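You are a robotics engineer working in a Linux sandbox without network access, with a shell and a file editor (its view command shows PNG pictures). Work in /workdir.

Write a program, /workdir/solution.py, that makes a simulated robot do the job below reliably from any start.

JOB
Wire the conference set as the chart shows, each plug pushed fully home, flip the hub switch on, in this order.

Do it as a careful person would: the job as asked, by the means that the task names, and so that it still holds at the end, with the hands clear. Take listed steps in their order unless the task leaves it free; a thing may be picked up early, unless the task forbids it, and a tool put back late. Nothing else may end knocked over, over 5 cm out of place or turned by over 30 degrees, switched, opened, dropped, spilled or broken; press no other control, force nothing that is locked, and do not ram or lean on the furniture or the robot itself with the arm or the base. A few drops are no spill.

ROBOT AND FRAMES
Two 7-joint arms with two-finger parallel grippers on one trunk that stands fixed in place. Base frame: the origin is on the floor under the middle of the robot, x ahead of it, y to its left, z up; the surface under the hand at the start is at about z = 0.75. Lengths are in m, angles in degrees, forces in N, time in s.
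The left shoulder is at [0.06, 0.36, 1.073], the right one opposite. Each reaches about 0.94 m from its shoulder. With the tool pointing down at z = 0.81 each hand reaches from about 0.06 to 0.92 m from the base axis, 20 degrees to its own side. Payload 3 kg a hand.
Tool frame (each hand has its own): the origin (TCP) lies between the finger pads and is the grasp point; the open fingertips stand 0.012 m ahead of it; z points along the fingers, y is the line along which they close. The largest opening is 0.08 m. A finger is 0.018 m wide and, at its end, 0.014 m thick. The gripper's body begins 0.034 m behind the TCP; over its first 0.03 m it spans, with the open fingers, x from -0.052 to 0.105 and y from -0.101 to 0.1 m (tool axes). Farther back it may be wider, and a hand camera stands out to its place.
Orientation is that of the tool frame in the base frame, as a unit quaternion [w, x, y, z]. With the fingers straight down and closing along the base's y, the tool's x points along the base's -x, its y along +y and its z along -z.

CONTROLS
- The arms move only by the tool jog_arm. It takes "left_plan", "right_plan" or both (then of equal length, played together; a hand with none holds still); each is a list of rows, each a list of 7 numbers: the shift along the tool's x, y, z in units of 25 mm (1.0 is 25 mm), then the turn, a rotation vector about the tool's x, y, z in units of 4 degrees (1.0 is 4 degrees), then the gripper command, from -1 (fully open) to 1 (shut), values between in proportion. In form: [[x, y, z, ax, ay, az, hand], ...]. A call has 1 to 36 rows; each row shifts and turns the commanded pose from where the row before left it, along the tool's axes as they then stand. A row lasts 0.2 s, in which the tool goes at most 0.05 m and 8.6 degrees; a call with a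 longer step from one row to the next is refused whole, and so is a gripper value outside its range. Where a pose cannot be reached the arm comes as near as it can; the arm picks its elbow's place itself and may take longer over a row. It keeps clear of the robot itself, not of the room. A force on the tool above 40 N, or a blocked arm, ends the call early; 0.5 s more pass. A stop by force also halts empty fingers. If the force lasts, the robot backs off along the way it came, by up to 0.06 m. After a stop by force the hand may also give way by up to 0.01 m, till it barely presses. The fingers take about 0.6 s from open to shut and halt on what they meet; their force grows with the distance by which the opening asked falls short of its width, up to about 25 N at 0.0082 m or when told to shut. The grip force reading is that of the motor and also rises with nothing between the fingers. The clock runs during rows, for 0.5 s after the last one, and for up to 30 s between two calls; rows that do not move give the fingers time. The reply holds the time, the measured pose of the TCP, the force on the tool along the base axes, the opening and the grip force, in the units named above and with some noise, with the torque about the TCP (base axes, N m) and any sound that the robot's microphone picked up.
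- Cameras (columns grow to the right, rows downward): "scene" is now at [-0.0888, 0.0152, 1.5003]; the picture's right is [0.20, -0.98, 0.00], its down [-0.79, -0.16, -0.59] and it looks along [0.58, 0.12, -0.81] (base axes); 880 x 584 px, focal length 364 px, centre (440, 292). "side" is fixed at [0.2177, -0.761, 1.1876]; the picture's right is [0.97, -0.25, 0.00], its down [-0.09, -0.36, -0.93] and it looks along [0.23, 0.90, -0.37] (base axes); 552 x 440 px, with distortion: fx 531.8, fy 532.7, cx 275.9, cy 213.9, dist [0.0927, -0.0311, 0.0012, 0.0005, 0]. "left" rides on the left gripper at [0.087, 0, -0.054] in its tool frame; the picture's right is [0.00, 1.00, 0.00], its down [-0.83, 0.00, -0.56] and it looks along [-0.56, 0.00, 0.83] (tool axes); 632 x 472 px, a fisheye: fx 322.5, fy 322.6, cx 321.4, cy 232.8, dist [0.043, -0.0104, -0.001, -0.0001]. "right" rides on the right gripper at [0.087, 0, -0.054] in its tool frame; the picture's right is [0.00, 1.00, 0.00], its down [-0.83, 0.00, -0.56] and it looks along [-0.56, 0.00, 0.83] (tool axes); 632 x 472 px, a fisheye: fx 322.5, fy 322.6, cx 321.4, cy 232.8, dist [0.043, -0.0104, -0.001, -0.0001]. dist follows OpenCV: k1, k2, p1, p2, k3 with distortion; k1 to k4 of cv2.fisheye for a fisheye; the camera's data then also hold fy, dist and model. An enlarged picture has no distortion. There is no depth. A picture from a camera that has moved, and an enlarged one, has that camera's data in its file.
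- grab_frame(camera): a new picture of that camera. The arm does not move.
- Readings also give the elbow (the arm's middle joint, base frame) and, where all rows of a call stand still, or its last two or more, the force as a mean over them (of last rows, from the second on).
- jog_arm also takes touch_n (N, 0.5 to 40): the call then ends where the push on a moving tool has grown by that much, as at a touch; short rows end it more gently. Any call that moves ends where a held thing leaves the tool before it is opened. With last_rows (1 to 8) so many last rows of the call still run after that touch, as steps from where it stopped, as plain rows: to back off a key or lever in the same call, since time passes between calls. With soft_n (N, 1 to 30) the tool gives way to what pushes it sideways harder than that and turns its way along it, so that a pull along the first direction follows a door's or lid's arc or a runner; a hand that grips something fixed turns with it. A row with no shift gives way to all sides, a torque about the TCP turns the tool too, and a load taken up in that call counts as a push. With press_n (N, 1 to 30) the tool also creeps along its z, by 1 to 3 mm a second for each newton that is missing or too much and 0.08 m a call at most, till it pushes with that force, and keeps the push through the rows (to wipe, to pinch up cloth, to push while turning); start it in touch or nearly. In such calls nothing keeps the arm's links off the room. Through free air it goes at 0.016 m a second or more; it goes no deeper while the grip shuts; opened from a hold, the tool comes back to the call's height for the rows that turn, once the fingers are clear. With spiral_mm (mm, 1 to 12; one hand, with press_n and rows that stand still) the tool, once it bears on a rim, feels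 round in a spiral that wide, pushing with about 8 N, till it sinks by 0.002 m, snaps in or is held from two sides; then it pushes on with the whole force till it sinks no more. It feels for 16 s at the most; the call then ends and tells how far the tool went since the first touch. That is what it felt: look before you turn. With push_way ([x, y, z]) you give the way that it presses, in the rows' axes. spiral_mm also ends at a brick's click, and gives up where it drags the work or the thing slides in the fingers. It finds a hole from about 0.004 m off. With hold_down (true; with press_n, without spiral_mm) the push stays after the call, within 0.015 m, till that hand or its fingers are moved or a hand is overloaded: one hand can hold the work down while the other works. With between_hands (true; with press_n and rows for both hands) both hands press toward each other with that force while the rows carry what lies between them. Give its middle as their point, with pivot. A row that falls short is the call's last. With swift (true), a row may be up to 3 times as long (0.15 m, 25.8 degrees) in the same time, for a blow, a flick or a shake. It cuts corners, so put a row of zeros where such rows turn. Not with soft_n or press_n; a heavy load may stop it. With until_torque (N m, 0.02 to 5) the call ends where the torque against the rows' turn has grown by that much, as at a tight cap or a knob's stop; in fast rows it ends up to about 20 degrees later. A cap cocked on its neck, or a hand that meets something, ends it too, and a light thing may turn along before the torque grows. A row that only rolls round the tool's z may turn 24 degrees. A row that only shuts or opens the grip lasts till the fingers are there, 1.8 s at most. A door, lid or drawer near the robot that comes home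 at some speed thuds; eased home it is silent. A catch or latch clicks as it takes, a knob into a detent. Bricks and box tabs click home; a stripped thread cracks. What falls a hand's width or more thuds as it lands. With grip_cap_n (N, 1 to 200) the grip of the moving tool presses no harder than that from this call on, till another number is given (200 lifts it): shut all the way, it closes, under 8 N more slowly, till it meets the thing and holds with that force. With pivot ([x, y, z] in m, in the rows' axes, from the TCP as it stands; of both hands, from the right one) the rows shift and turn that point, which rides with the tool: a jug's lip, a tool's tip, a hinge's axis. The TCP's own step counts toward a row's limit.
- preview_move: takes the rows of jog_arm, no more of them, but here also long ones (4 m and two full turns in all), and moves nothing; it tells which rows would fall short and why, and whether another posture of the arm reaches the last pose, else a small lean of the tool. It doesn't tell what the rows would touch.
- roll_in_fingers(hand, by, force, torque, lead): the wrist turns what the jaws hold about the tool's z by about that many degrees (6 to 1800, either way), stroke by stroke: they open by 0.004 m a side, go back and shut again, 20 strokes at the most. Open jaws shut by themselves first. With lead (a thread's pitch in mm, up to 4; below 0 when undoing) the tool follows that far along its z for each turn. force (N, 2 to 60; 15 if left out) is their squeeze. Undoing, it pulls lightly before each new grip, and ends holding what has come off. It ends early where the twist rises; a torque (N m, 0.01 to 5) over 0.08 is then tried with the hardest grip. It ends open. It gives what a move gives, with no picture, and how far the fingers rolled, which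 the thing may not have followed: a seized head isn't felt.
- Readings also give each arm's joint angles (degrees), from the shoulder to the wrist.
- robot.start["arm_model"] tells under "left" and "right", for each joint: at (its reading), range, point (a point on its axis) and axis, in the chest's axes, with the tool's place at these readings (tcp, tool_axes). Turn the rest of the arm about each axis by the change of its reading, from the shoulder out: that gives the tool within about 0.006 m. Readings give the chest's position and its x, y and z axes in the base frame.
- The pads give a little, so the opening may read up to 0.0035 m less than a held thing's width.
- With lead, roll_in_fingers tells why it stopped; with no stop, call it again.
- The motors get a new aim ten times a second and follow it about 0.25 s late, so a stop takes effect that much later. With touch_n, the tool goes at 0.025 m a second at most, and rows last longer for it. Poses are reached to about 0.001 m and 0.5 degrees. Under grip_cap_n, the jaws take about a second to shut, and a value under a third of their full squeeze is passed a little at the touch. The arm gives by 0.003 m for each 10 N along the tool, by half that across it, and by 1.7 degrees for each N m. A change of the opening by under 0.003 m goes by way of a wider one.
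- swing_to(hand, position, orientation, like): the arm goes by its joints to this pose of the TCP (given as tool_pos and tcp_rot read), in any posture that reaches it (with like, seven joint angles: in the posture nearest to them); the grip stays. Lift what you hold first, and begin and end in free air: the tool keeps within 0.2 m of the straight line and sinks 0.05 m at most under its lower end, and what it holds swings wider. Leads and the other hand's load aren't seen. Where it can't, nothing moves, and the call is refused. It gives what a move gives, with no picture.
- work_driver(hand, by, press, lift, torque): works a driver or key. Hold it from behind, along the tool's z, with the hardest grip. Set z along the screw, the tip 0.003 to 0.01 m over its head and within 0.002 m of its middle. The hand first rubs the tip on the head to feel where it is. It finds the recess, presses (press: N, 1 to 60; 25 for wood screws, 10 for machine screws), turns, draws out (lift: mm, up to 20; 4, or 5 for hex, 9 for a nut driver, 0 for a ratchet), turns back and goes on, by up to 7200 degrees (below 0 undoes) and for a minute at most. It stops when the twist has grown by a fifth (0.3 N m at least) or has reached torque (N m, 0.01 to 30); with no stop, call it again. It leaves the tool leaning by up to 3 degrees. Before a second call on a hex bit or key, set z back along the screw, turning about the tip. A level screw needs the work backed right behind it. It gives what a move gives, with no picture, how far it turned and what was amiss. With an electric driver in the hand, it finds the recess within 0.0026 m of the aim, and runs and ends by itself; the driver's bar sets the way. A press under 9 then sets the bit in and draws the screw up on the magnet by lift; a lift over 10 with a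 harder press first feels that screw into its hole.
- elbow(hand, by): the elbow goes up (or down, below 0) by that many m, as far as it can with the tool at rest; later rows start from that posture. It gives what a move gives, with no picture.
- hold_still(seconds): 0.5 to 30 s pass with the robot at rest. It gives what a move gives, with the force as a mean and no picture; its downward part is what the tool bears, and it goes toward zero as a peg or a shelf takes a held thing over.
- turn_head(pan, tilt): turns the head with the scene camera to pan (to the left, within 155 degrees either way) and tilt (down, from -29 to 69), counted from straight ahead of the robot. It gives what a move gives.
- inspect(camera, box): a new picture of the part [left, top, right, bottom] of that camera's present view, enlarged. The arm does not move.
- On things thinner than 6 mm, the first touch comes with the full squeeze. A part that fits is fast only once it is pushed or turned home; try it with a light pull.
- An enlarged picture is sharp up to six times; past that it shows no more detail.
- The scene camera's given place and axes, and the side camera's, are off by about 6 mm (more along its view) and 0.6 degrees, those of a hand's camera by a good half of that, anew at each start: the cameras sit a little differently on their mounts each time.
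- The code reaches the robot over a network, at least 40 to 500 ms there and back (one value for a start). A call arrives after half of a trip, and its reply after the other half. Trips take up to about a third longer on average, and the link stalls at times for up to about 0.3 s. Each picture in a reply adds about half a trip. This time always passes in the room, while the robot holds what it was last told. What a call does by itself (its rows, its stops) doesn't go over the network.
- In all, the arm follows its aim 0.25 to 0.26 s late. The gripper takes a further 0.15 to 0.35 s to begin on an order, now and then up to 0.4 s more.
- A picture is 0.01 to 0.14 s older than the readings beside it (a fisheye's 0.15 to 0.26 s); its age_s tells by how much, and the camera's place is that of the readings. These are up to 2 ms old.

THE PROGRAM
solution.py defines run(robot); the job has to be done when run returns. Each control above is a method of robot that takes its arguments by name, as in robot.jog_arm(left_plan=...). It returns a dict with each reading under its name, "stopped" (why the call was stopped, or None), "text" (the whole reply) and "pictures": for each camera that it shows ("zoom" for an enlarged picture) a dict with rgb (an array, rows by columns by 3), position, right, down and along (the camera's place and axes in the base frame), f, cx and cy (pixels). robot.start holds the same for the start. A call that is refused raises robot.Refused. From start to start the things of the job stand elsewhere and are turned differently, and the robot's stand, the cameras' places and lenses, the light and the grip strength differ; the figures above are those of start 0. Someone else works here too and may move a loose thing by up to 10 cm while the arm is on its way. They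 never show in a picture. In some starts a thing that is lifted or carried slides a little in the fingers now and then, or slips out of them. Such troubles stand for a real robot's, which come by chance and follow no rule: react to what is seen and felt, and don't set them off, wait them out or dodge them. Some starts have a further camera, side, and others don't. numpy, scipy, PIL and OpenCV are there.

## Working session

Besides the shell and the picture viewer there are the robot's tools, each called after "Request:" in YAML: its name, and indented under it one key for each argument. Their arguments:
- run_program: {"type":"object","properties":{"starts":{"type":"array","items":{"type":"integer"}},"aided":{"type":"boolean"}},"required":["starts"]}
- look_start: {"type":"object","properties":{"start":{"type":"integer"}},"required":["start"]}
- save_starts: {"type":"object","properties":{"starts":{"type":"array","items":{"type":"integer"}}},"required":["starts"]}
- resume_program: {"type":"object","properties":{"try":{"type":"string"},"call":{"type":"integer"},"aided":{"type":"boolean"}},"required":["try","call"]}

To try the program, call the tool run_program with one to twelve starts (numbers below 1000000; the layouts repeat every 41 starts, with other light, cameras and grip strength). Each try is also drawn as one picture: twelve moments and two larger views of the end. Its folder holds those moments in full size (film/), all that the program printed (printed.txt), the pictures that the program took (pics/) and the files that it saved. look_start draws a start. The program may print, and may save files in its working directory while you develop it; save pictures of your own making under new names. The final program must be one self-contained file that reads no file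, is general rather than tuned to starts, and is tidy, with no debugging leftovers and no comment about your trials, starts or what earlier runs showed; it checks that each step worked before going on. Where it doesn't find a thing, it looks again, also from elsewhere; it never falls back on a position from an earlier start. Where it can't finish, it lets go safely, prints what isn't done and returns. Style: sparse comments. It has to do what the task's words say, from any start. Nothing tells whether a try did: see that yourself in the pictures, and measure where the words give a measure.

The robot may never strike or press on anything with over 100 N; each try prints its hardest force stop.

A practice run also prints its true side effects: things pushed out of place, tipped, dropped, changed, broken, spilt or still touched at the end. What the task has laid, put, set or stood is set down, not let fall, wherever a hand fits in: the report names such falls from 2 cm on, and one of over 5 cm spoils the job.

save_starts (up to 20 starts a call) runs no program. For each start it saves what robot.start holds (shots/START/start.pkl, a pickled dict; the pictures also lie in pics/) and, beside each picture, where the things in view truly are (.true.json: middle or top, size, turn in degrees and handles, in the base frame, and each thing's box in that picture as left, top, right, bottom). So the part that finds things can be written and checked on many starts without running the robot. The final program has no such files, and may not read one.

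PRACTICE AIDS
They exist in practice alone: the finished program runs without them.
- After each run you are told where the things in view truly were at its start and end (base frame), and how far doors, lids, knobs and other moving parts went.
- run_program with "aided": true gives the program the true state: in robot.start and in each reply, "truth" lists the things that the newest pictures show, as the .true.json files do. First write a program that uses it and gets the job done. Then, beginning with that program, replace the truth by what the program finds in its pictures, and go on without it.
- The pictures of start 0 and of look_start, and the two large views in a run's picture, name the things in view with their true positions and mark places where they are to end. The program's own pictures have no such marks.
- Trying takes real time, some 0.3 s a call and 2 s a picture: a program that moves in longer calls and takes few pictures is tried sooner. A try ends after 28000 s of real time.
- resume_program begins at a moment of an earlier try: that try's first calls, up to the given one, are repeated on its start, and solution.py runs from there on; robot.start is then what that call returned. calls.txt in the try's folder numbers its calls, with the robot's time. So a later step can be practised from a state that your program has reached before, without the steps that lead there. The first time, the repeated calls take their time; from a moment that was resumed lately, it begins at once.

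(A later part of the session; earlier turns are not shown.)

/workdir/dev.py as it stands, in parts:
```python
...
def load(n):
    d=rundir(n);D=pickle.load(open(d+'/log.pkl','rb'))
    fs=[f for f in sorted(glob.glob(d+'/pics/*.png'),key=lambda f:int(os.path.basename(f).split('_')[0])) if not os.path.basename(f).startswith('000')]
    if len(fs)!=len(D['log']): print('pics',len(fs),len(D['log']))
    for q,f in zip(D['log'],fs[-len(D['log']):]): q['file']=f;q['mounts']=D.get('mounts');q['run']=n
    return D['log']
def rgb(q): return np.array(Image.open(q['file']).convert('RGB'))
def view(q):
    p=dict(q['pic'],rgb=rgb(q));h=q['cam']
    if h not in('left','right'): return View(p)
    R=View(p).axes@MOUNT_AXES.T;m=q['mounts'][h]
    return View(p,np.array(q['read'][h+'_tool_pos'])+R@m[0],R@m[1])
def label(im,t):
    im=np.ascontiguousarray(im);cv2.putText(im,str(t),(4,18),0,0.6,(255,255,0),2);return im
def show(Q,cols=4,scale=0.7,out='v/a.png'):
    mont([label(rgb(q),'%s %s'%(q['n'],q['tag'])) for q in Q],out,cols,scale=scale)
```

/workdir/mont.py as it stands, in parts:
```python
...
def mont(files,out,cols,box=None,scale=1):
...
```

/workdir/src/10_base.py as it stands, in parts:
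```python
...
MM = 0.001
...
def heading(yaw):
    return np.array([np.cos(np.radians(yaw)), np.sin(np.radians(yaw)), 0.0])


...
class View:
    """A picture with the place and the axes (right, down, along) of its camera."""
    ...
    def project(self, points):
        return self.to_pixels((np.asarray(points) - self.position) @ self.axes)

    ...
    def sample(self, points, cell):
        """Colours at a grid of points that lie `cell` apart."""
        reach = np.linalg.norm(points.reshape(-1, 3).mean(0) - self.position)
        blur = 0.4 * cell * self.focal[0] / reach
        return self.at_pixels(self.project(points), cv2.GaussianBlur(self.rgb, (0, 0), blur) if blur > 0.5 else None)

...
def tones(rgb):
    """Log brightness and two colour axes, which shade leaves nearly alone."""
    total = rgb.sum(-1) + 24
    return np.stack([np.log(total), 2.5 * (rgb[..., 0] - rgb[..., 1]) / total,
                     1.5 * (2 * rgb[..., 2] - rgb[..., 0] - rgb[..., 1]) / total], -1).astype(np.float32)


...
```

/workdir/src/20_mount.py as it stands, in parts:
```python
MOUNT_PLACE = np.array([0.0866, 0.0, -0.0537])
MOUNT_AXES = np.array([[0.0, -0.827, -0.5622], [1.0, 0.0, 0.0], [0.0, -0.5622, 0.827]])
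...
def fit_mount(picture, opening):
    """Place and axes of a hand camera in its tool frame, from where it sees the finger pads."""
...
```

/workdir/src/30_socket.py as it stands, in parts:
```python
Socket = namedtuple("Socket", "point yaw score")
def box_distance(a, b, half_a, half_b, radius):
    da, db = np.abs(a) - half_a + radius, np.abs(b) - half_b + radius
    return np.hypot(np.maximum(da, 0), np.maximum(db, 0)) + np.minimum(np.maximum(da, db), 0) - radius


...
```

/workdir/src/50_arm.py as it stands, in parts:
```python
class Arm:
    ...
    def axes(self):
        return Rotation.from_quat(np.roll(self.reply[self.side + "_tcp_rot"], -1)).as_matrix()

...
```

```bash
cd /workdir && ls runs/006_start3 runs/006_start3/pics runs/006_start3/film shots/3 shots/3/pics v && cat runs/006_start3/printed.txt | head -120
```

```text
runs/006_start3:
calls.txt
film
film.png
log.pkl
pics
printed.txt
solution.py

runs/006_start3/film:
00_0s.png
01_10s.png
02_27s.png
03_39s.png
04_48s.png
05_59s.png
06_75s.png
07_82s.png
08_97s.png
09_111s.png
10_130s.png
11_148s.png

runs/006_start3/pics:
000_left.json
000_left.png
000_right.json
000_right.png
000_scene.json
000_scene.png
000_side.json
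000_side.png
002_zoom.json
002_zoom.png
005_zoom.json
005_zoom.png
006_zoom.json
006_zoom.png
007_scene.json
007_scene.png
009_zoom.json
009_zoom.png
012_zoom.json
012_zoom.png
019_zoom.json
019_zoom.png
022_zoom.json
022_zoom.png
023_zoom.json
023_zoom.png
025_zoom.json
025_zoom.png
042_zoom.json
042_zoom.png
044_scene.json
044_scene.png
046_zoom.json
046_zoom.png
049_zoom.json
049_zoom.png
056_zoom.json
056_zoom.png
059_zoom.json
059_zoom.png
060_zoom.json
060_zoom.png
064_zoom.json
064_zoom.png
077_zoom.json
077_zoom.png
079_scene.json
079_scene.png
083_zoom.json
083_zoom.png
085_zoom.json
085_zoom.png
092_zoom.json
092_zoom.png
095_zoom.json
095_zoom.png
096_zoom.json
096_zoom.png
100_zoom.json
100_zoom.png
112_zoom.json
112_zoom.png
114_scene.json
114_scene.png
117_zoom.json
117_zoom.png
120_zoom.json
120_zoom.png
127_zoom.json
127_zoom.png
129_zoom.json
129_zoom.png
131_zoom.json
131_zoom.png

shots/3:
pics
start.pkl

shots/3/pics:
000_left.json
000_left.png
000_left.true.json
000_right.json
000_right.png
000_right.true.json
000_scene.json
000_scene.png
000_scene.true.json
000_side.json
000_side.png
000_side.true.json

v:
a.png
b.png
True
True
black [([0.598, 0.385], 14, 0.97), ([0.602, 0.086], 0, 0.97), ([0.601, -0.066], 0, 0.76), ([0.595, -0.299], 0, 0.71)]
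white [([0.603, 0.295], 0, 0.95), ([0.602, 0.048], 0, 0.94)]
red [([0.592, 0.198], -7, 0.95), ([0.601, 0.01], 0, 0.91)]
blue [([0.599, -0.167], 0, 0.91), ([0.601, -0.029], 0, 0.88)]
green [([0.594, -0.299], 0, 0.9), ([0.601, -0.066], 0, 0.9), ([0.598, 0.385], 14, 0.54), ([0.602, 0.086], 0, 0.54)]
red [([0.541, 0.024, 0.756], -6.0, 90, [0.012, 0.012, 0.051]), ([0.533, -0.048, 0.756], -6.0, 90, [0.012, 0.012, 0.051])]
#13 21.5 l touch [537.4  25.3 762.4] e [0. 0. 0.] F [0.8 0.6 0.2] w 0.0193 touch
[ 22.   37.2  12.  117.5 -16.   26.9  39.9]
#15 23.6 l shut [537.4  25.3 763.5] e [0.  0.  0.1] F [ 0.3 -0.3 -0.2] w 0.0112
#17 27.1 l standoff [524.7 160.1 858.5] e [-2.2 -0.4 -1.5] F [-0.9 -1.1 -0.1] w 0.0112
Socket(point=array([0.592 , 0.1978, 0.7822]), yaw=-7, score=0.9459313154220581) Socket(point=array([0.5817, 0.2001, 0.7822]), yaw=np.float64(-2.8342660540122666), score=np.float64(0.9802616946889307))
#20 30.1 l pre [541.9 202.2 789.4] e [-0.8  0.2 -0.1] F [ 0.7  0.1 -0.5] w 0.0112
[  6.8  24.9   9.8 134.6 -11.3  21.2  23.4] home [0.5647 0.2009 0.7895]
Socket(point=array([0.5805, 0.2006, 0.7822]), yaw=np.float64(-3.543220578633148), score=np.float64(0.9603826402949622))
#22 33.0 l gap 11.1 [553.6 200.9 788.7] e [0. 0. 0.] F [-1.2  0.2 -0.6] w 0.0112 touch
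#23 33.9 l gap 8.4 [556.3 201.3 789.3] e [-0.3  0.5  0.6] F [-1.9  2.4  0.7] w 0.0112
#24 34.9 l gap 6.0 [558.7 201.  789.3] e [-0.9  0.4  0.6] F [-3.6  2.7  2.8] w 0.0112
#25 35.9 l gap 3.8 [560.9 201.1 789.5] e [-1.7  0.6  0.8] F [-4.9  2.2  2.3] w 0.0112
#26 36.8 l gap 1.1 [563.6 199.9 789.4] e [-2.  -0.4  0.7] F [-5.9  1.7  3.2] w 0.0112
#27 37.8 l gap -1.4 [566.1 199.9 789.2] e [-2.5 -0.3  0.5] F [-6.3  1.   2.1] w 0.0112
#28 38.7 l gap -5.6 [570.3 199.9 789.4] e [-1.3 -0.1  0.7] F [-4.1  0.1  0.8] w 0.0112
#29 39.7 l gap -8.0 [572.7 199.6 789.3] e [-1.9 -0.3  0.6] F [-6.7  0.2  2.2] w 0.0112
#30 40.7 l gap -10.2 [574.8 198.6 789.3] e [-2.8 -1.1  0.6] F [-9.6 -0.6  2.7] w 0.0112
#31 41.6 l gap -12.7 [577.3 198.5 789.4] e [-3.3 -1.1  0.7] F [-10.5  -2.1   3.8] w 0.0112 heard: snap
#32 42.6 l gap -13.0 [577.6 198.1 789.5] e [-6.  -1.3  0.8] F [-18.   -0.9   5.5] w 0.0112
#34 45.1 l open [577.4 197.8 789.1] e [-0.2 -0.3 -0.4] F [ 0.8  0.7 -0.2] w 0.0205
#36 47.5 l away [519.8 202.3 849. ] e [ 2.1  1.2 -0.5] F [-0.4  0.3 -0.5] w 0.0205
red [([0.581, 0.197, 0.782], -2.0, 90, [0.012, 0.012, 0.051]), ([0.534, -0.046, 0.756], -26.0, 90, [0.012, 0.012, 0.051])]
#44 58.8 l touch [529.6 -43.9 762.1] e [0. 0. 0.] F [ 0.6 -0.7  0. ] w 0.0195 touch
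[ 23.6  42.2  16.8 108.8 -21.4  32.   28.7]
#46 61.1 l shut [528.7 -43.8 763.4] e [-0.9  0.1  0.3] F [-0.7 -0.2 -0.1] w 0.011
#48 63.9 l standoff [540.3 -35.3 860.5] e [-0.5  0.   0.5] F [ 0.2 -0.1 -0.1] w 0.011
Socket(point=array([0.6008, 0.0097, 0.7819]), yaw=0, score=0.9126810431480408) Socket(point=array([0.5924, 0.0124, 0.7819]), yaw=np.float64(-0.03923262968570514), score=np.float64(0.984665539047905))
#53 68.9 l pre [553.2  12.2 789.2] e [-0.2 -0.6  0. ] F [-0.4  0.3 -0.2] w 0.011
[ 22.1  36.   12.7 113.9 -14.1  31.7  44.5] home [0.5754 0.0124 0.7894]
Socket(point=array([0.5925, 0.0126, 0.7819]), yaw=np.float64(0.5846766909950798), score=np.float64(0.970646238400683))
#55 71.7 l gap 12.2 [563.2  12.7 789.5] e [0. 0. 0.] F [ 0.4  0.3 -1.8] w 0.011 touch
#56 72.7 l gap 10.5 [564.9  12.8 789.5] e [-1.3  0.1  0. ] F [-3.5 -0.5  0.5] w 0.011
#57 73.6 l gap 7.7 [567.7  12.9 789.6] e [-1.5  0.2  0.1] F [-2.9  0.5  0.3] w 0.011
#58 74.6 l gap 6.1 [569.3  12.7 789.5] e [-2.9  0.   0. ] F [-9.   4.   2.4] w 0.011
#59 75.6 l gap 5.2 [570.2  12.6 789.3] e [-5.  -0.1 -0.2] F [-11.7   2.9   3.5] w 0.011
#60 76.5 l gap 0.9 [574.5  12.7 789.6] e [-3.7  0.   0.1] F [-9.9  1.9  1.7] w 0.011 heard: snap
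#61 77.5 l gap 0.9 [574.5  12.7 789.6] e [-6.7  0.   0.1] F [-17.2   3.8   4.1] w 0.011
#63 79.8 l open [574.5  12.7 789.5] e [ 0.   0.  -0.1] F [1.4 0.2 0.3] w 0.0202
#65 82.1 l away [513.8  12.3 848.4] e [-0.7 -0.4 -1.2] F [ 0.1  0.  -0.8] w 0.0202
blue [([0.503, 0.176, 0.756], -7.0, 90, [0.012, 0.012, 0.051]), ([0.494, 0.105, 0.756], -7.0, 90, [0.012, 0.012, 0.051])]
#74 96.9 r touch [487.7 105.8 762.5] e [0. 0. 0.] F [-0.3 -0.6  0.6] w 0.0205 touch
[ 30.5  43.8  17.  105.6 -21.6  33.8  68. ]
#76 99.3 r shut [489.  105.8 763.3] e [ 1.3  0.  -0.2] F [-0.2  0.5  0.6] w 0.0111
#78 103.7 r standoff [ 537.4 -123.9  858.8] e [-1.2 -1.5 -1.2] F [ 1.1  0.1 -0.9] w 0.0111
Socket(point=array([ 0.5986, -0.1674,  0.7823]), yaw=0, score=0.9139763116836548) Socket(point=array([ 0.591 , -0.1645,  0.7823]), yaw=np.float64(-2.334436158314359), score=np.float64(0.9703118390466372))
#83 108.6 r pre [ 550.9 -163.3  789.4] e [-1.1 -1.5 -1.2] F [-0.3 -0.3 -0.7] w 0.0111
[  4.1  28.   15.8 129.9 -17.9  24.1  37.2] home [ 0.574  -0.1638  0.7893]
Socket(point=array([ 0.5903, -0.1647,  0.7823]), yaw=np.float64(-2.414991246680274), score=np.float64(0.9009257943917538))
#85 111.0 r gap 16.7 [ 557.3 -162.8  789.7] e [0. 0. 0.] F [-1.8 -0.3 -0.2] w 0.0111 touch
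#86 111.9 r gap 13.9 [ 560.1 -163.   790.2] e [-0.2 -0.1  0.5] F [-3.4  2.7  0.1] w 0.0111
#87 112.9 r gap 12.0 [ 562.  -161.8  790.4] e [-1.3  1.2  0.7] F [-8.   0.6  2.1] w 0.0111
#88 113.8 r gap 9.9 [ 564.1 -162.   790.1] e [-2.2  1.2  0.4] F [-9.   1.9  2.3] w 0.0111
#89 114.8 r gap 7.1 [ 566.9 -162.6  791.2] e [-2.4  0.7  1.5] F [-9.8  1.2  3.4] w 0.0111
#90 115.8 r gap 5.9 [ 568.1 -162.6  791.4] e [-4.2  0.8  1.7] F [-13.6   0.5   4.6] w 0.0111
#91 116.7 r gap 4.1 [ 569.9 -163.3  791.5] e [-5.4  0.2  1.8] F [-20.9  -0.1   7.5] w 0.0111
#93 119.5 r open [ 568.3 -160.3  791.5] e [-1.6  3.   0. ] F [-2.4  1.5 -1.7] w 0.02
#95 121.8 r away [ 510.2 -160.5  852.4] e [0.3 0.4 0.9] F [ 1.  -0.4  0. ] w 0.02
blue [([0.533, 0.199, 0.756], 59.0, 90, [0.012, 0.012, 0.051]), ([0.572, -0.161, 0.781], -4.0, 92, [0.012, 0.012, 0.051])]
#104 134.5 l touch [530.3 194.1 774.4] e [0. 0. 0.] F [0.4 0.3 1.3] w 0.0201 touch
[ 10.4  26.3   7.4 135.7 -11.5  18.3  86.6]
#106 141.2 l shut [529.6 193.9 775. ] e [-0.7 -0.2 -0.4] F [ 0.5 -0.8  0.7] w 0.0035
#108 146.0 l standoff [539.7 -71.1 860.3] e [-1.1  2.6  0.3] F [-0.8  2.1 -1.6] w 0.0035
beside
Socket(point=array([ 0.6008, -0.0287,  0.7819]), yaw=0, score=0.8804423213005066) None
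real 258
Traceback (most recent call last):
  File "solution.py", line 411, in run
    try: main(robot,A)
         ~~~~^^^^^^^^^
  File "solution.py", line 462, in main
    print(s,s2);s=s2;u=heading(s.yaw)
                               ^^^^^
AttributeError: 'NoneType' object has no attribute 'yaw'
```

View /workdir/start0/pics/000_scene.png

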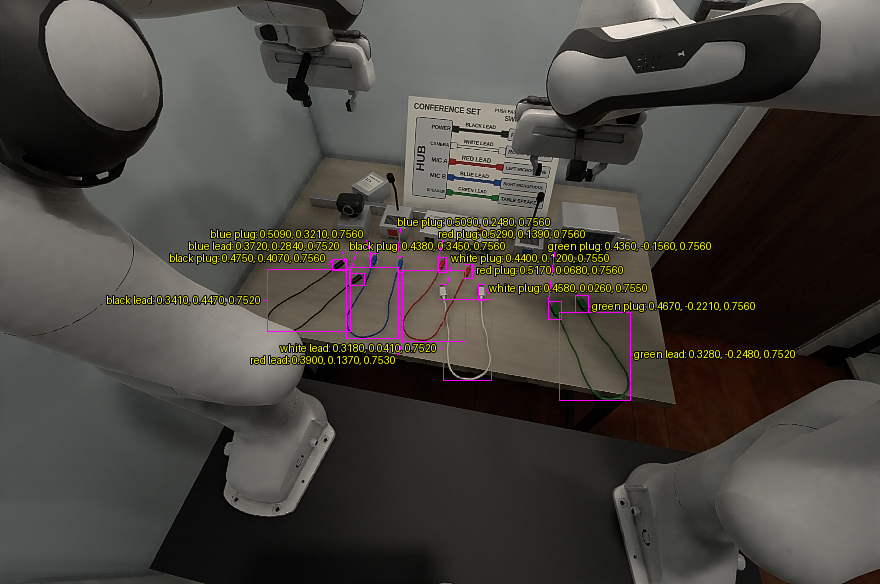

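```bash
cd /workdir && cat > t1.py <<'E'
exec(open('dev.py').read())
Q=load(6)
for q in Q: print(q['n'],q['cam'],q['tag'],rgb(q).shape,round(q['pic']['f']))
show([q for q in Q if q['tag'].split()[0] in('survey','hover')],cols=4,scale=0.6)
E
python3 t1.py; cat mont.py grid.py ortho.py
```

```text
2 left cal (632, 632, 3) 726
4 right cal (632, 632, 3) 720
5 scene scene (584, 880, 3) 809
6 scene truth (584, 880, 3) 436
8 left survey (632, 632, 3) 474
10 left hover red (632, 632, 3) 1027
16 left held0 red (632, 632, 3) 886
18 left standoff red (632, 632, 3) 920
19 left held1 red (632, 632, 3) 886
21 left pre red (632, 632, 3) 886
35 left in red (632, 632, 3) 652
37 scene truth (584, 880, 3) 436
39 left survey (632, 632, 3) 474
41 left hover red (632, 632, 3) 1026
47 left held0 red (632, 632, 3) 886
49 left standoff red (632, 632, 3) 925
50 left held1 red (632, 632, 3) 886
54 left pre red (632, 632, 3) 886
64 left in red (632, 632, 3) 652
66 scene truth (584, 880, 3) 436
69 right survey (632, 632, 3) 423
71 right hover blue (632, 632, 3) 1038
77 right held0 blue (632, 632, 3) 880
79 right standoff blue (632, 632, 3) 929
80 right held1 blue (632, 632, 3) 880
84 right pre blue (632, 632, 3) 880
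94 right in blue (632, 632, 3) 667
96 scene truth (584, 880, 3) 436
99 left survey (632, 632, 3) 474
101 left hover blue (632, 632, 3) 1021
107 left held0 blue (632, 632, 3) 886
109 left standoff blue (632, 632, 3) 932
111 left standoff blue (632, 632, 3) 948
import sys
from PIL import Image
def mont(files,out,cols,box=None,scale=1):
    ims=[Image.open(f).convert('RGB') if isinstance(f,str) else Image.fromarray(f) for f in files]
    if box: ims=[i.crop(box) for i in ims]
    if scale!=1: ims=[i.resize((int(i.width*scale),int(i.height*scale)),Image.LANCZOS) for i in ims]
    w=max(i.width for i in ims);h=max(i.height for i in ims)
    rows=(len(ims)+cols-1)//cols
    M=Image.new('RGB',(w*cols,h*rows))
    for k,i in enumerate(ims): M.paste(i,((k%cols)*w,(k//cols)*h))
    M.save(out)
import cv2,numpy as np
from PIL import Image
def grid(rgb,box,s,step=20,gain=1):
    x0,y0,x1,y1=box
    im=cv2.resize(np.clip(255*(rgb[y0:y1,x0:x1]/255.)**(1/gain),0,255).astype(np.uint8),None,fx=s,fy=s,interpolation=cv2.INTER_CUBIC)
    for x in range(-(-x0//step)*step,x1,step):
        cv2.putText(im,str(x),(int((x-x0+.5)*s)-12,12),0,0.4,(255,255,0),1)
        for y in range(-(-y0//step)*step,y1,step):
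            cv2.circle(im,(int((x-x0+.5)*s),int((y-y0+.5)*s)),1,(255,255,0),-1)
    for y in range(-(-y0//step)*step,y1,step): cv2.putText(im,str(y),(0,int((y-y0+.5)*s)+4),0,0.4,(255,255,0),1)
    return im
import numpy as np, cv2, pickle, json
def proj(p,P):
    d=np.asarray(P,float)-p['position']
    x=d@p['right'];y=d@p['down'];z=d@p['along']
    fy=p.get('fy',p['f'])
    if p.get('model')=='fisheye':
        r=np.hypot(x,y)+1e-12;th=np.arctan2(r,z);k=p['dist']
        td=th*(1+k[0]*th**2+k[1]*th**4+k[2]*th**6+k[3]*th**8)
        return np.stack([p['cx']+p['f']*td*x/r,p['cy']+fy*td*y/r],-1)
    a=x/z;b=y/z
    if p.get('model')=='radial':
        k=p['dist'];r2=a*a+b*b;s=1+k[0]*r2+k[1]*r2*r2+k[4]*r2**3
        a,b=a*s+2*k[2]*a*b+k[3]*(r2+2*a*a),b*s+k[2]*(r2+2*b*b)+2*k[3]*a*b
    return np.stack([p['cx']+p['f']*a,p['cy']+fy*b],-1)
def ortho(p,z=0.756,x0=0.15,x1=0.9,y0=-0.55,y1=0.65,res=0.002):
    xs=np.arange(x1,x0,-res);ys=np.arange(y1,y0,-res)
    X,Y=np.meshgrid(xs,ys,indexing='ij')
    uv=proj(p,np.stack([X,Y,np.full_like(X,z)],-1)).astype(np.float32)
    return cv2.remap(p['rgb'],uv[...,0],uv[...,1],cv2.INTER_CUBIC)
```

View /workdir/v/a.png

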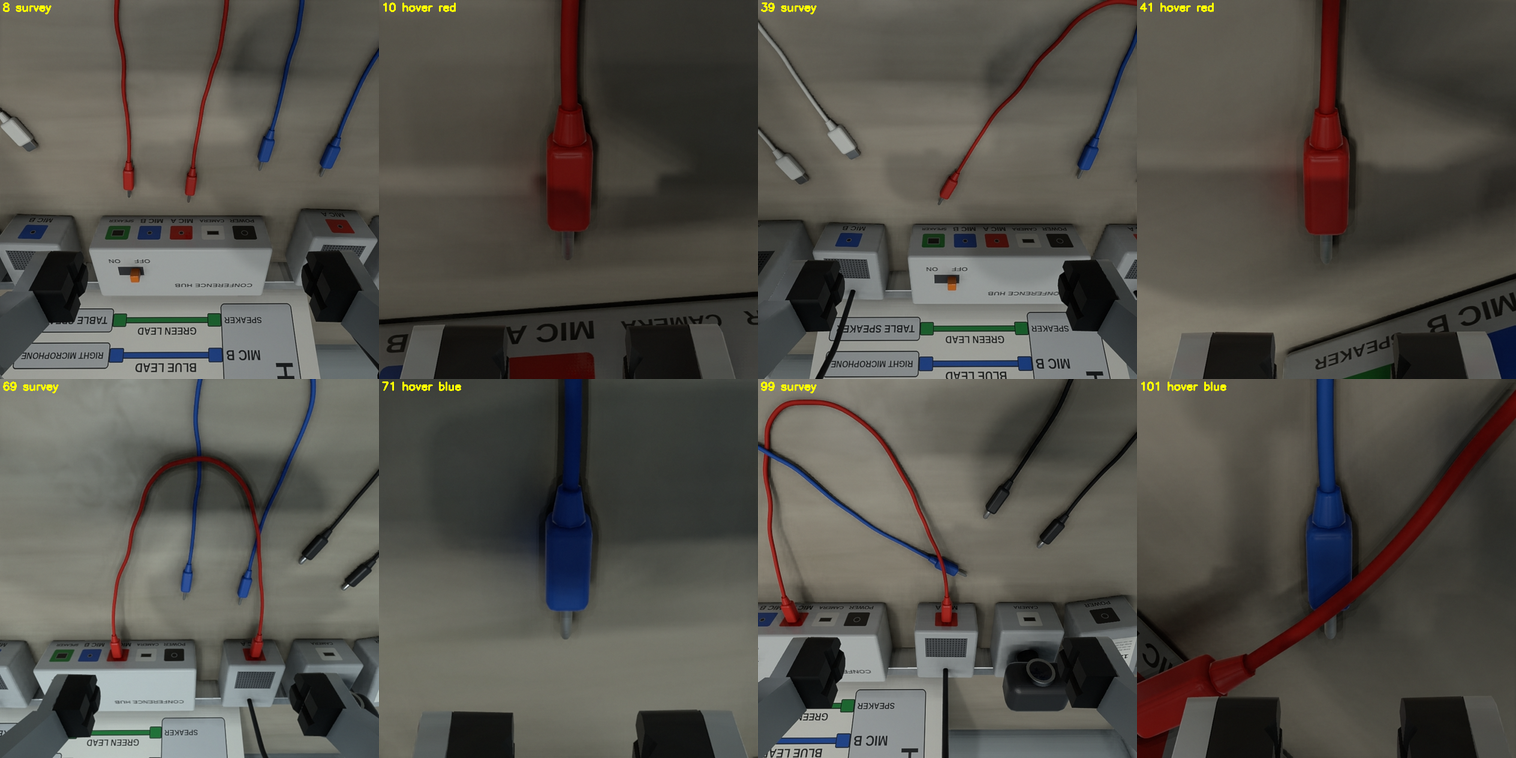

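View /workdir/runs/006_start3/pics/006_zoom.png

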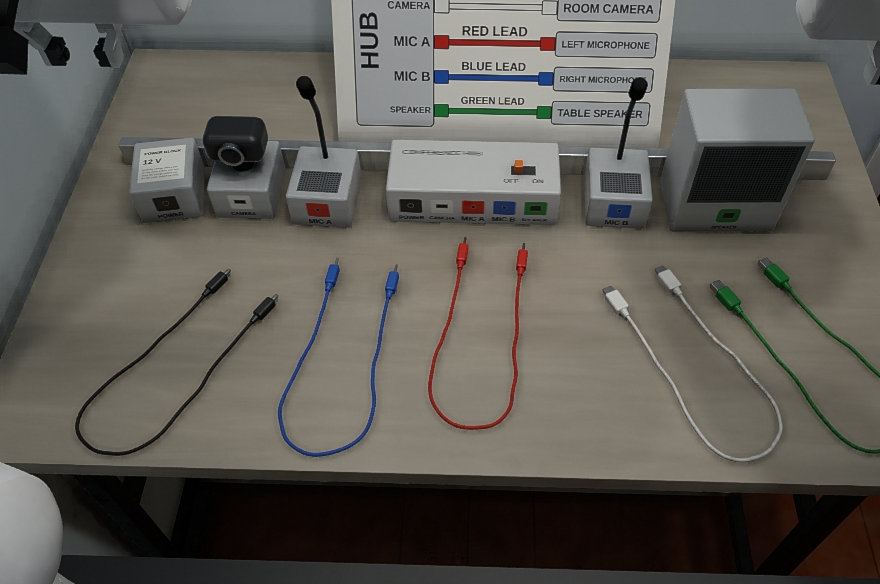

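```bash
cd /workdir && cat > t1.py <<'E'
exec(open('dev.py').read())
ims=[]
for s in (0,7,12,13,15,3):
    S=pickle.load(open('shots/%d/start.pkl'%s,'rb'))
    v=View(S['pictures']['scene'])
    c=v.project(np.array([0.68,0.33+(0.1 if s==0 else 0),0.8])).astype(int)
    im=S['pictures']['scene']['rgb'][max(c[1]-70,0):c[1]+70,c[0]-85:c[0]+85]
    ims.append(label(cv2.resize(im,None,fx=3,fy=3,interpolation=cv2.INTER_CUBIC),s))
for s in (7,13,15):
    S=pickle.load(open('shots/%d/start.pkl'%s,'rb'))
    ims.append(label(cv2.resize(S['pictures']['left']['rgb'][::-1,::-1].copy(),(510,381)),s))
mont(ims,'v/a.png',3)
E
python3 t1.py
```

```text
(no output)
```

View /workdir/v/a.png

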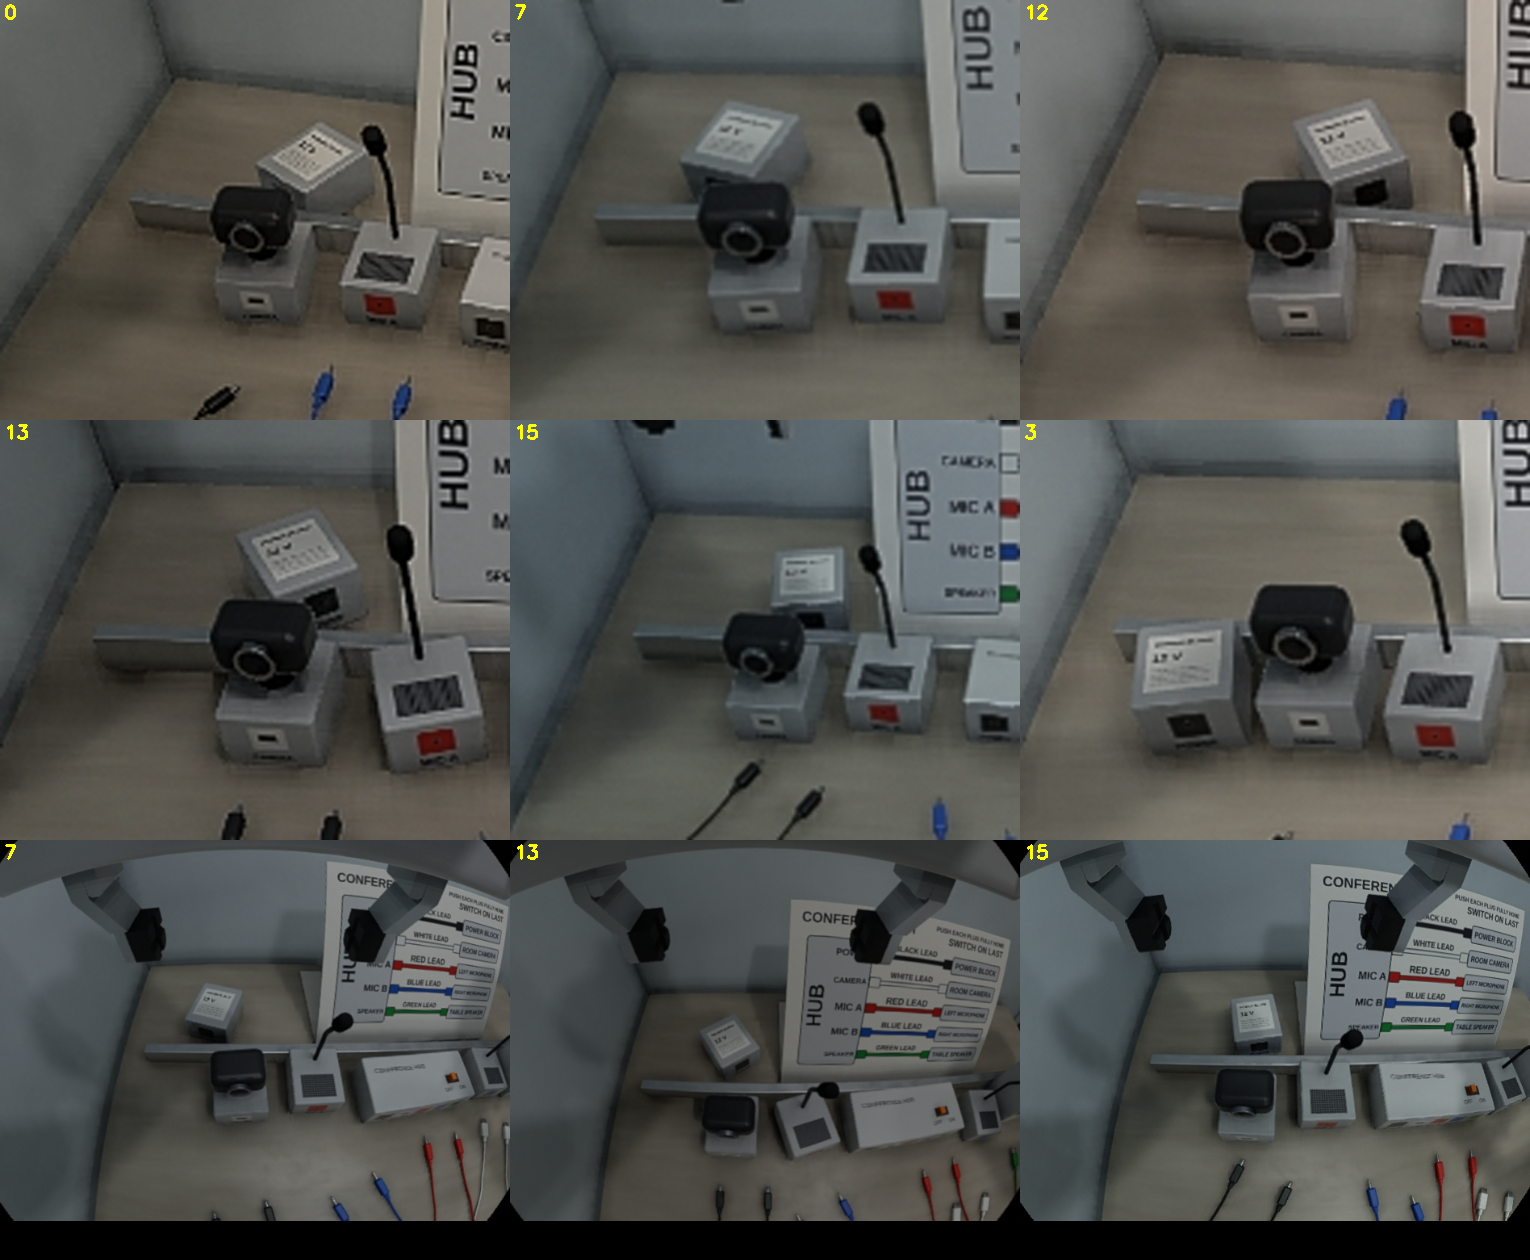

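```bash
cd /workdir && cat >> dev.py <<'E'
def shot(s): return pickle.load(open('shots/%d/start.pkl'%s,'rb'))
def start_view(S,h):
    p=S['pictures'][h];m=fit_mount(p,S[h+'_opening']) or (MOUNT_PLACE,MOUNT_AXES)
    R=View(p).axes@MOUNT_AXES.T
    return View(p,np.array(S[h+'_tool_pos'])+R@m[0],R@m[1])
def u8(im,g=1): return np.ascontiguousarray(np.clip(im*g,0,255).astype(np.uint8))
E
cat > t1.py <<'E'
exec(open('dev.py').read())
ims=[]
for s,p in {0:(0.763,0.403,-32),7:(0.772,0.358,-16),12:(0.766,0.302,30),13:(0.777,0.324,33),15:(0.763,0.306,8)}.items():
    S=shot(s);v=start_view(S,'left')
    a,b=np.meshgrid(np.arange(100,-100,-0.4),np.arange(100,-100,-0.4),indexing='ij')
    g=np.array([p[0],p[1],0.805])+(a[...,None]*heading(p[2])+b[...,None]*heading(p[2]+90))*MM
    im=u8(v.sample(g,0.4*MM),1.8)
    for x in range(0,500,25):
        for y in range(0,500,25): cv2.circle(im,(x,y),1,(255,255,0) if (x,y)!=(250,250) else (255,0,0),-1)
    ims.append(label(im,s));print(s,v.position)
mont(ims,'v/a.png',3)
E
python3 t1.py
```

```text
0 [0.4878 0.377  1.1908]
7 [0.4816 0.2971 1.1385]
12 [0.4795 0.205  1.1971]
13 [0.5299 0.2677 1.1798]
15 [0.503  0.2792 1.1343]
```

View /workdir/v/a.png

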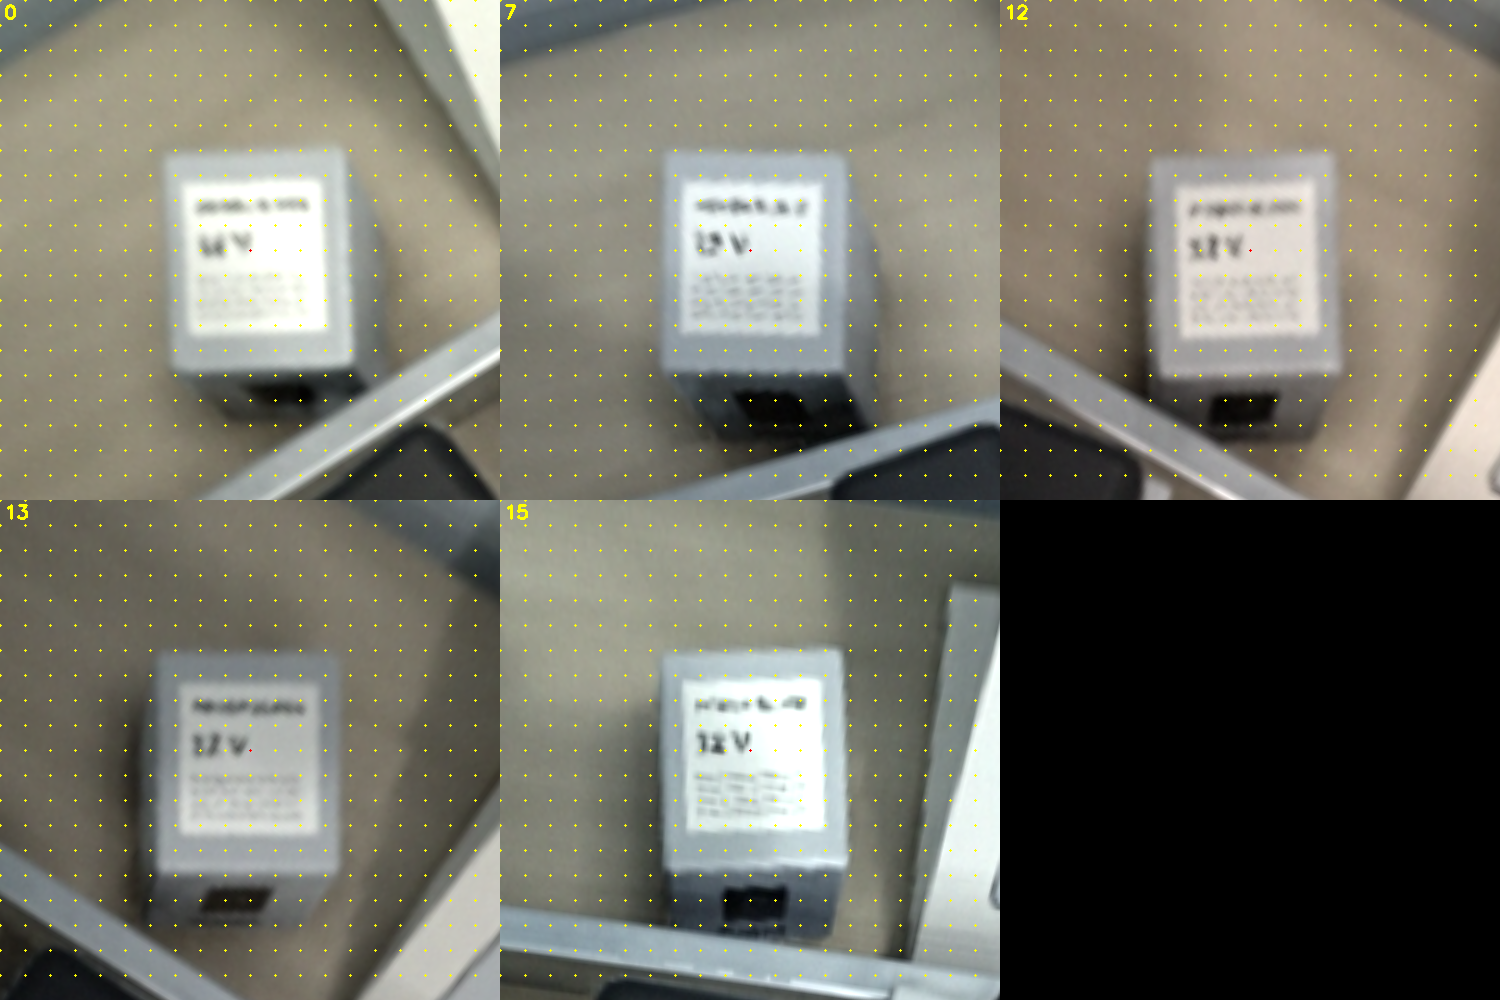

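```bash
cd /workdir && cat > src/35_block.py <<'E'

BLOCK_SIZE = np.array([85, 70, 56]) * MM


def level_grid(middle, yaw, half_length, half_width, cell):
    """Points of a level patch; rows run along the heading, columns to its left."""
    a, b = np.meshgrid(*(np.arange(-int(h / cell), int(h / cell) + 1) * cell for h in (half_length, half_width)),
                       indexing="ij")
    return middle + a[..., None] * heading(yaw) + b[..., None] * heading(yaw + 90)


def block_template(cell):
    """The power block's top: a light label with a title, the voltage and small print."""
    a, b, _ = np.moveaxis(level_grid(np.zeros(3), 0, 0.040, 0.034, cell), -1, 0) / MM
    patches = [(0, 0, 30, 27, 0.35), (20, 0, 2.2, 22, -0.3), (6, 12, 3.5, 10, -0.3), (-15, 0, 9, 22, -0.12)]
    return sum(tone * (0.5 - 0.5 * np.tanh(box_distance(a - at_a, b - at_b, half_a, half_b, 0) * MM / cell))
               for at_a, at_b, half_a, half_b, tone in patches).astype(np.float32)


def find_block(view, middle, reach, yaws):
    """Middle of the power block's top, its heading and how well it matches."""
    best = Socket(middle, 0.0, -1.0)
    for cell in (2 * MM, 0.5 * MM):
        template, best = block_template(cell), best._replace(score=-1.0)
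        rows, columns = (n // 2 for n in template.shape)
        for yaw in yaws:
            grid = level_grid(middle, yaw, reach + 0.04, reach + 0.034, cell)
            image = tones(view.sample(grid, cell))[..., 0]
            gain = cv2.matchTemplate(image, template, cv2.TM_CCOEFF) / (template.var() * template.size)
            score = cv2.matchTemplate(image, template, cv2.TM_CCOEFF_NORMED) * np.clip(gain / 0.4, 0, 1)
            i, j = np.unravel_index(score.argmax(), score.shape)
            if score[i, j] > best.score:
                best = Socket(grid[i + rows, j + columns], yaw, float(score[i, j]))
        middle, reach, yaws = best.point, 5 * MM, best.yaw + np.arange(-5, 5.1, 0.5)
    return best
E
cat > t1.py <<'E'
exec(open('dev.py').read())
for s in range(20):
    S=shot(s);t=time.time()
    print(s,*[(b.point.round(4),b.yaw,round(b.score,2)) for b in [find_block(v,np.array([0.72,0.38,0.806]),0.17,np.arange(-60,61,5)) for v in (start_view(S,'left'),View(S['pictures']['scene']))]],round(time.time()-t,1))
print(S['arm_model'])
E
python3 t1.py
```

```text
0 (array([0.759 , 0.4025, 0.806 ]), np.float64(-29.5), 0.85) (array([0.7682, 0.4035, 0.806 ]), np.float64(-28.5), 0.81) 1.0
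1 (array([0.6294, 0.4667, 0.806 ]), np.float64(18.0), 0.72) (array([0.6149, 0.4583, 0.806 ]), np.float64(18.5), 0.71) 0.7
2 (array([0.6255, 0.4075, 0.806 ]), np.float64(1.5), 0.88) (array([0.6305, 0.4035, 0.806 ]), np.float64(0.5), 0.87) 0.8
3 (array([0.6309, 0.3958, 0.806 ]), np.float64(11.0), 0.76) (array([0.6424, 0.3937, 0.806 ]), np.float64(10.5), 0.77) 0.8
4 (array([0.6193, 0.4024, 0.806 ]), np.float64(19.5), 0.7) (array([0.6162, 0.4093, 0.806 ]), np.float64(19.0), 0.66) 0.8
5 (array([0.6275, 0.396 , 0.806 ]), np.float64(-1.0), 0.74) (array([0.6275, 0.396 , 0.806 ]), np.float64(0.0), 0.76) 0.9
6 (array([0.6315, 0.5125, 0.806 ]), np.float64(-1.0), 0.88) (array([0.626, 0.508, 0.806]), np.float64(-1.5), 0.91) 0.8
7 (array([0.7685, 0.3582, 0.806 ]), np.float64(-16.5), 0.82) (array([0.7734, 0.3709, 0.806 ]), np.float64(-16.0), 0.82) 0.8
8 (array([0.6261, 0.4073, 0.806 ]), np.float64(-7.0), 0.85) (array([0.6159, 0.4062, 0.806 ]), np.float64(-6.5), 0.86) 0.9
9 (array([0.6234, 0.4157, 0.806 ]), np.float64(12.0), 0.83) (array([0.6112, 0.407 , 0.806 ]), np.float64(12.0), 0.81) 0.8
10 (array([0.6372, 0.4144, 0.806 ]), np.float64(3.0), 0.87) (array([0.6466, 0.4217, 0.806 ]), np.float64(3.0), 0.86) 0.9
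11 (array([0.6205, 0.3957, 0.806 ]), np.float64(-6.0), 0.72) (array([0.621 , 0.4012, 0.806 ]), np.float64(-5.5), 0.72) 0.8
12 (array([0.7617, 0.3007, 0.806 ]), np.float64(32.5), 0.88) (array([0.771 , 0.2876, 0.806 ]), np.float64(32.5), 0.85) 0.8
13 (array([0.7731, 0.3225, 0.806 ]), np.float64(32.5), 0.68) (array([0.7764, 0.3194, 0.806 ]), np.float64(33.0), 0.73) 0.8
14 (array([0.6206, 0.3899, 0.806 ]), np.float64(2.0), 0.62) (array([0.625 , 0.3855, 0.806 ]), np.float64(-1.5), 0.61) 0.8
15 (array([0.7603, 0.3038, 0.806 ]), np.float64(9.5), 0.74) (array([0.7674, 0.3041, 0.806 ]), np.float64(10.0), 0.73) 0.9
16 (array([0.634, 0.39 , 0.806]), np.float64(-3.5), 0.78) (array([0.6314, 0.3887, 0.806 ]), np.float64(-4.0), 0.87) 0.6
17 (array([0.6203, 0.4064, 0.806 ]), np.float64(6.0), 0.89) (array([0.5897, 0.3957, 0.806 ]), np.float64(7.0), 0.9) 0.6
18 (array([0.6155, 0.4   , 0.806 ]), np.float64(2.5), 0.82) (array([0.6174, 0.3997, 0.806 ]), np.float64(2.5), 0.81) 0.7
19 (array([0.6165, 0.4072, 0.806 ]), np.float64(18.0), 0.71) (array([0.6078, 0.3945, 0.806 ]), np.float64(17.5), 0.79) 0.6
{'left': {'at': [4.97, -8.51, 5.03, 117.21, 0.79, 71.28, 9.7], 'range': [[-164.0, 164.0], [-99.0, 99.0], [-164.0, 164.0], [6.0, 174.0], [-164.0, 164.0], [-33.0, 179.0], [-209.0, 119.0]], 'point': [[0.06, 0.36, 0.0], [0.06, 0.36, 0.0], [0.0134, 0.3641, 0.3125], [0.0937, 0.3498, 0.3247], [0.4781, 0.283, 0.2795], [0.4781, 0.283, 0.2795], [0.5649, 0.2682, 0.1725]], 'axis': [[0.0, 0.0, -1.0], [0.0866, 0.9962, 0.0], [0.1475, -0.0128, -0.989], [0.1727, 0.9849, 0.013], [-0.9335, 0.1595, 0.3211], [0.1684, 0.9857, 0.0], [0.0001, 0.0, 1.0]], 'slides': [False, False, False, False, False, False, False], 'tcp': [0.5649, 0.2682, 0.0725], 'tool_axes': [[-1.0, -0.0001, 0.0001], [-0.0001, 1.0, 0.0], [-0.0001, 0.0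, -1.0]]}, 'right': {'at': [15.29, -10.07, 5.28, 115.18, 0.96, 74.84, 20.24], 'range': [[-164.0, 164.0], [-99.0, 99.0], [-164.0, 164.0], [6.0, 174.0], [-164.0, 164.0], [-33.0, 179.0], [-209.0, 119.0]], 'point': [[0.06, -0.36, 0.0], [0.06, -0.36, 0.0], [0.0067, -0.3746, 0.3111], [0.0827, -0.3459, 0.3255], [0.4503, -0.209, 0.3047], [0.4503, -0.209, 0.3047], [0.5328, -0.1785, 0.1977]], 'axis': [[0.0, 0.0, 1.0], [-0.2636, 0.9646, 0.0], [-0.1686, -0.0461, 0.9846], [-0.3499, 0.9367, -0.0161], [0.9057, 0.3338, -0.2614], [-0.3458, 0.9383, 0.0], [0.0001, 0.0001, -1.0]], 'slides': [False, False, False, False, False, False, False], 'tcp': [0.5329, -0.1785, 0.0977], 'tool_axes': [[-1.0, 0.0001, -0.0001], [0.0001, 1.0, 0.0001], [0.0001, 0.0001, -1.0]]}}
```

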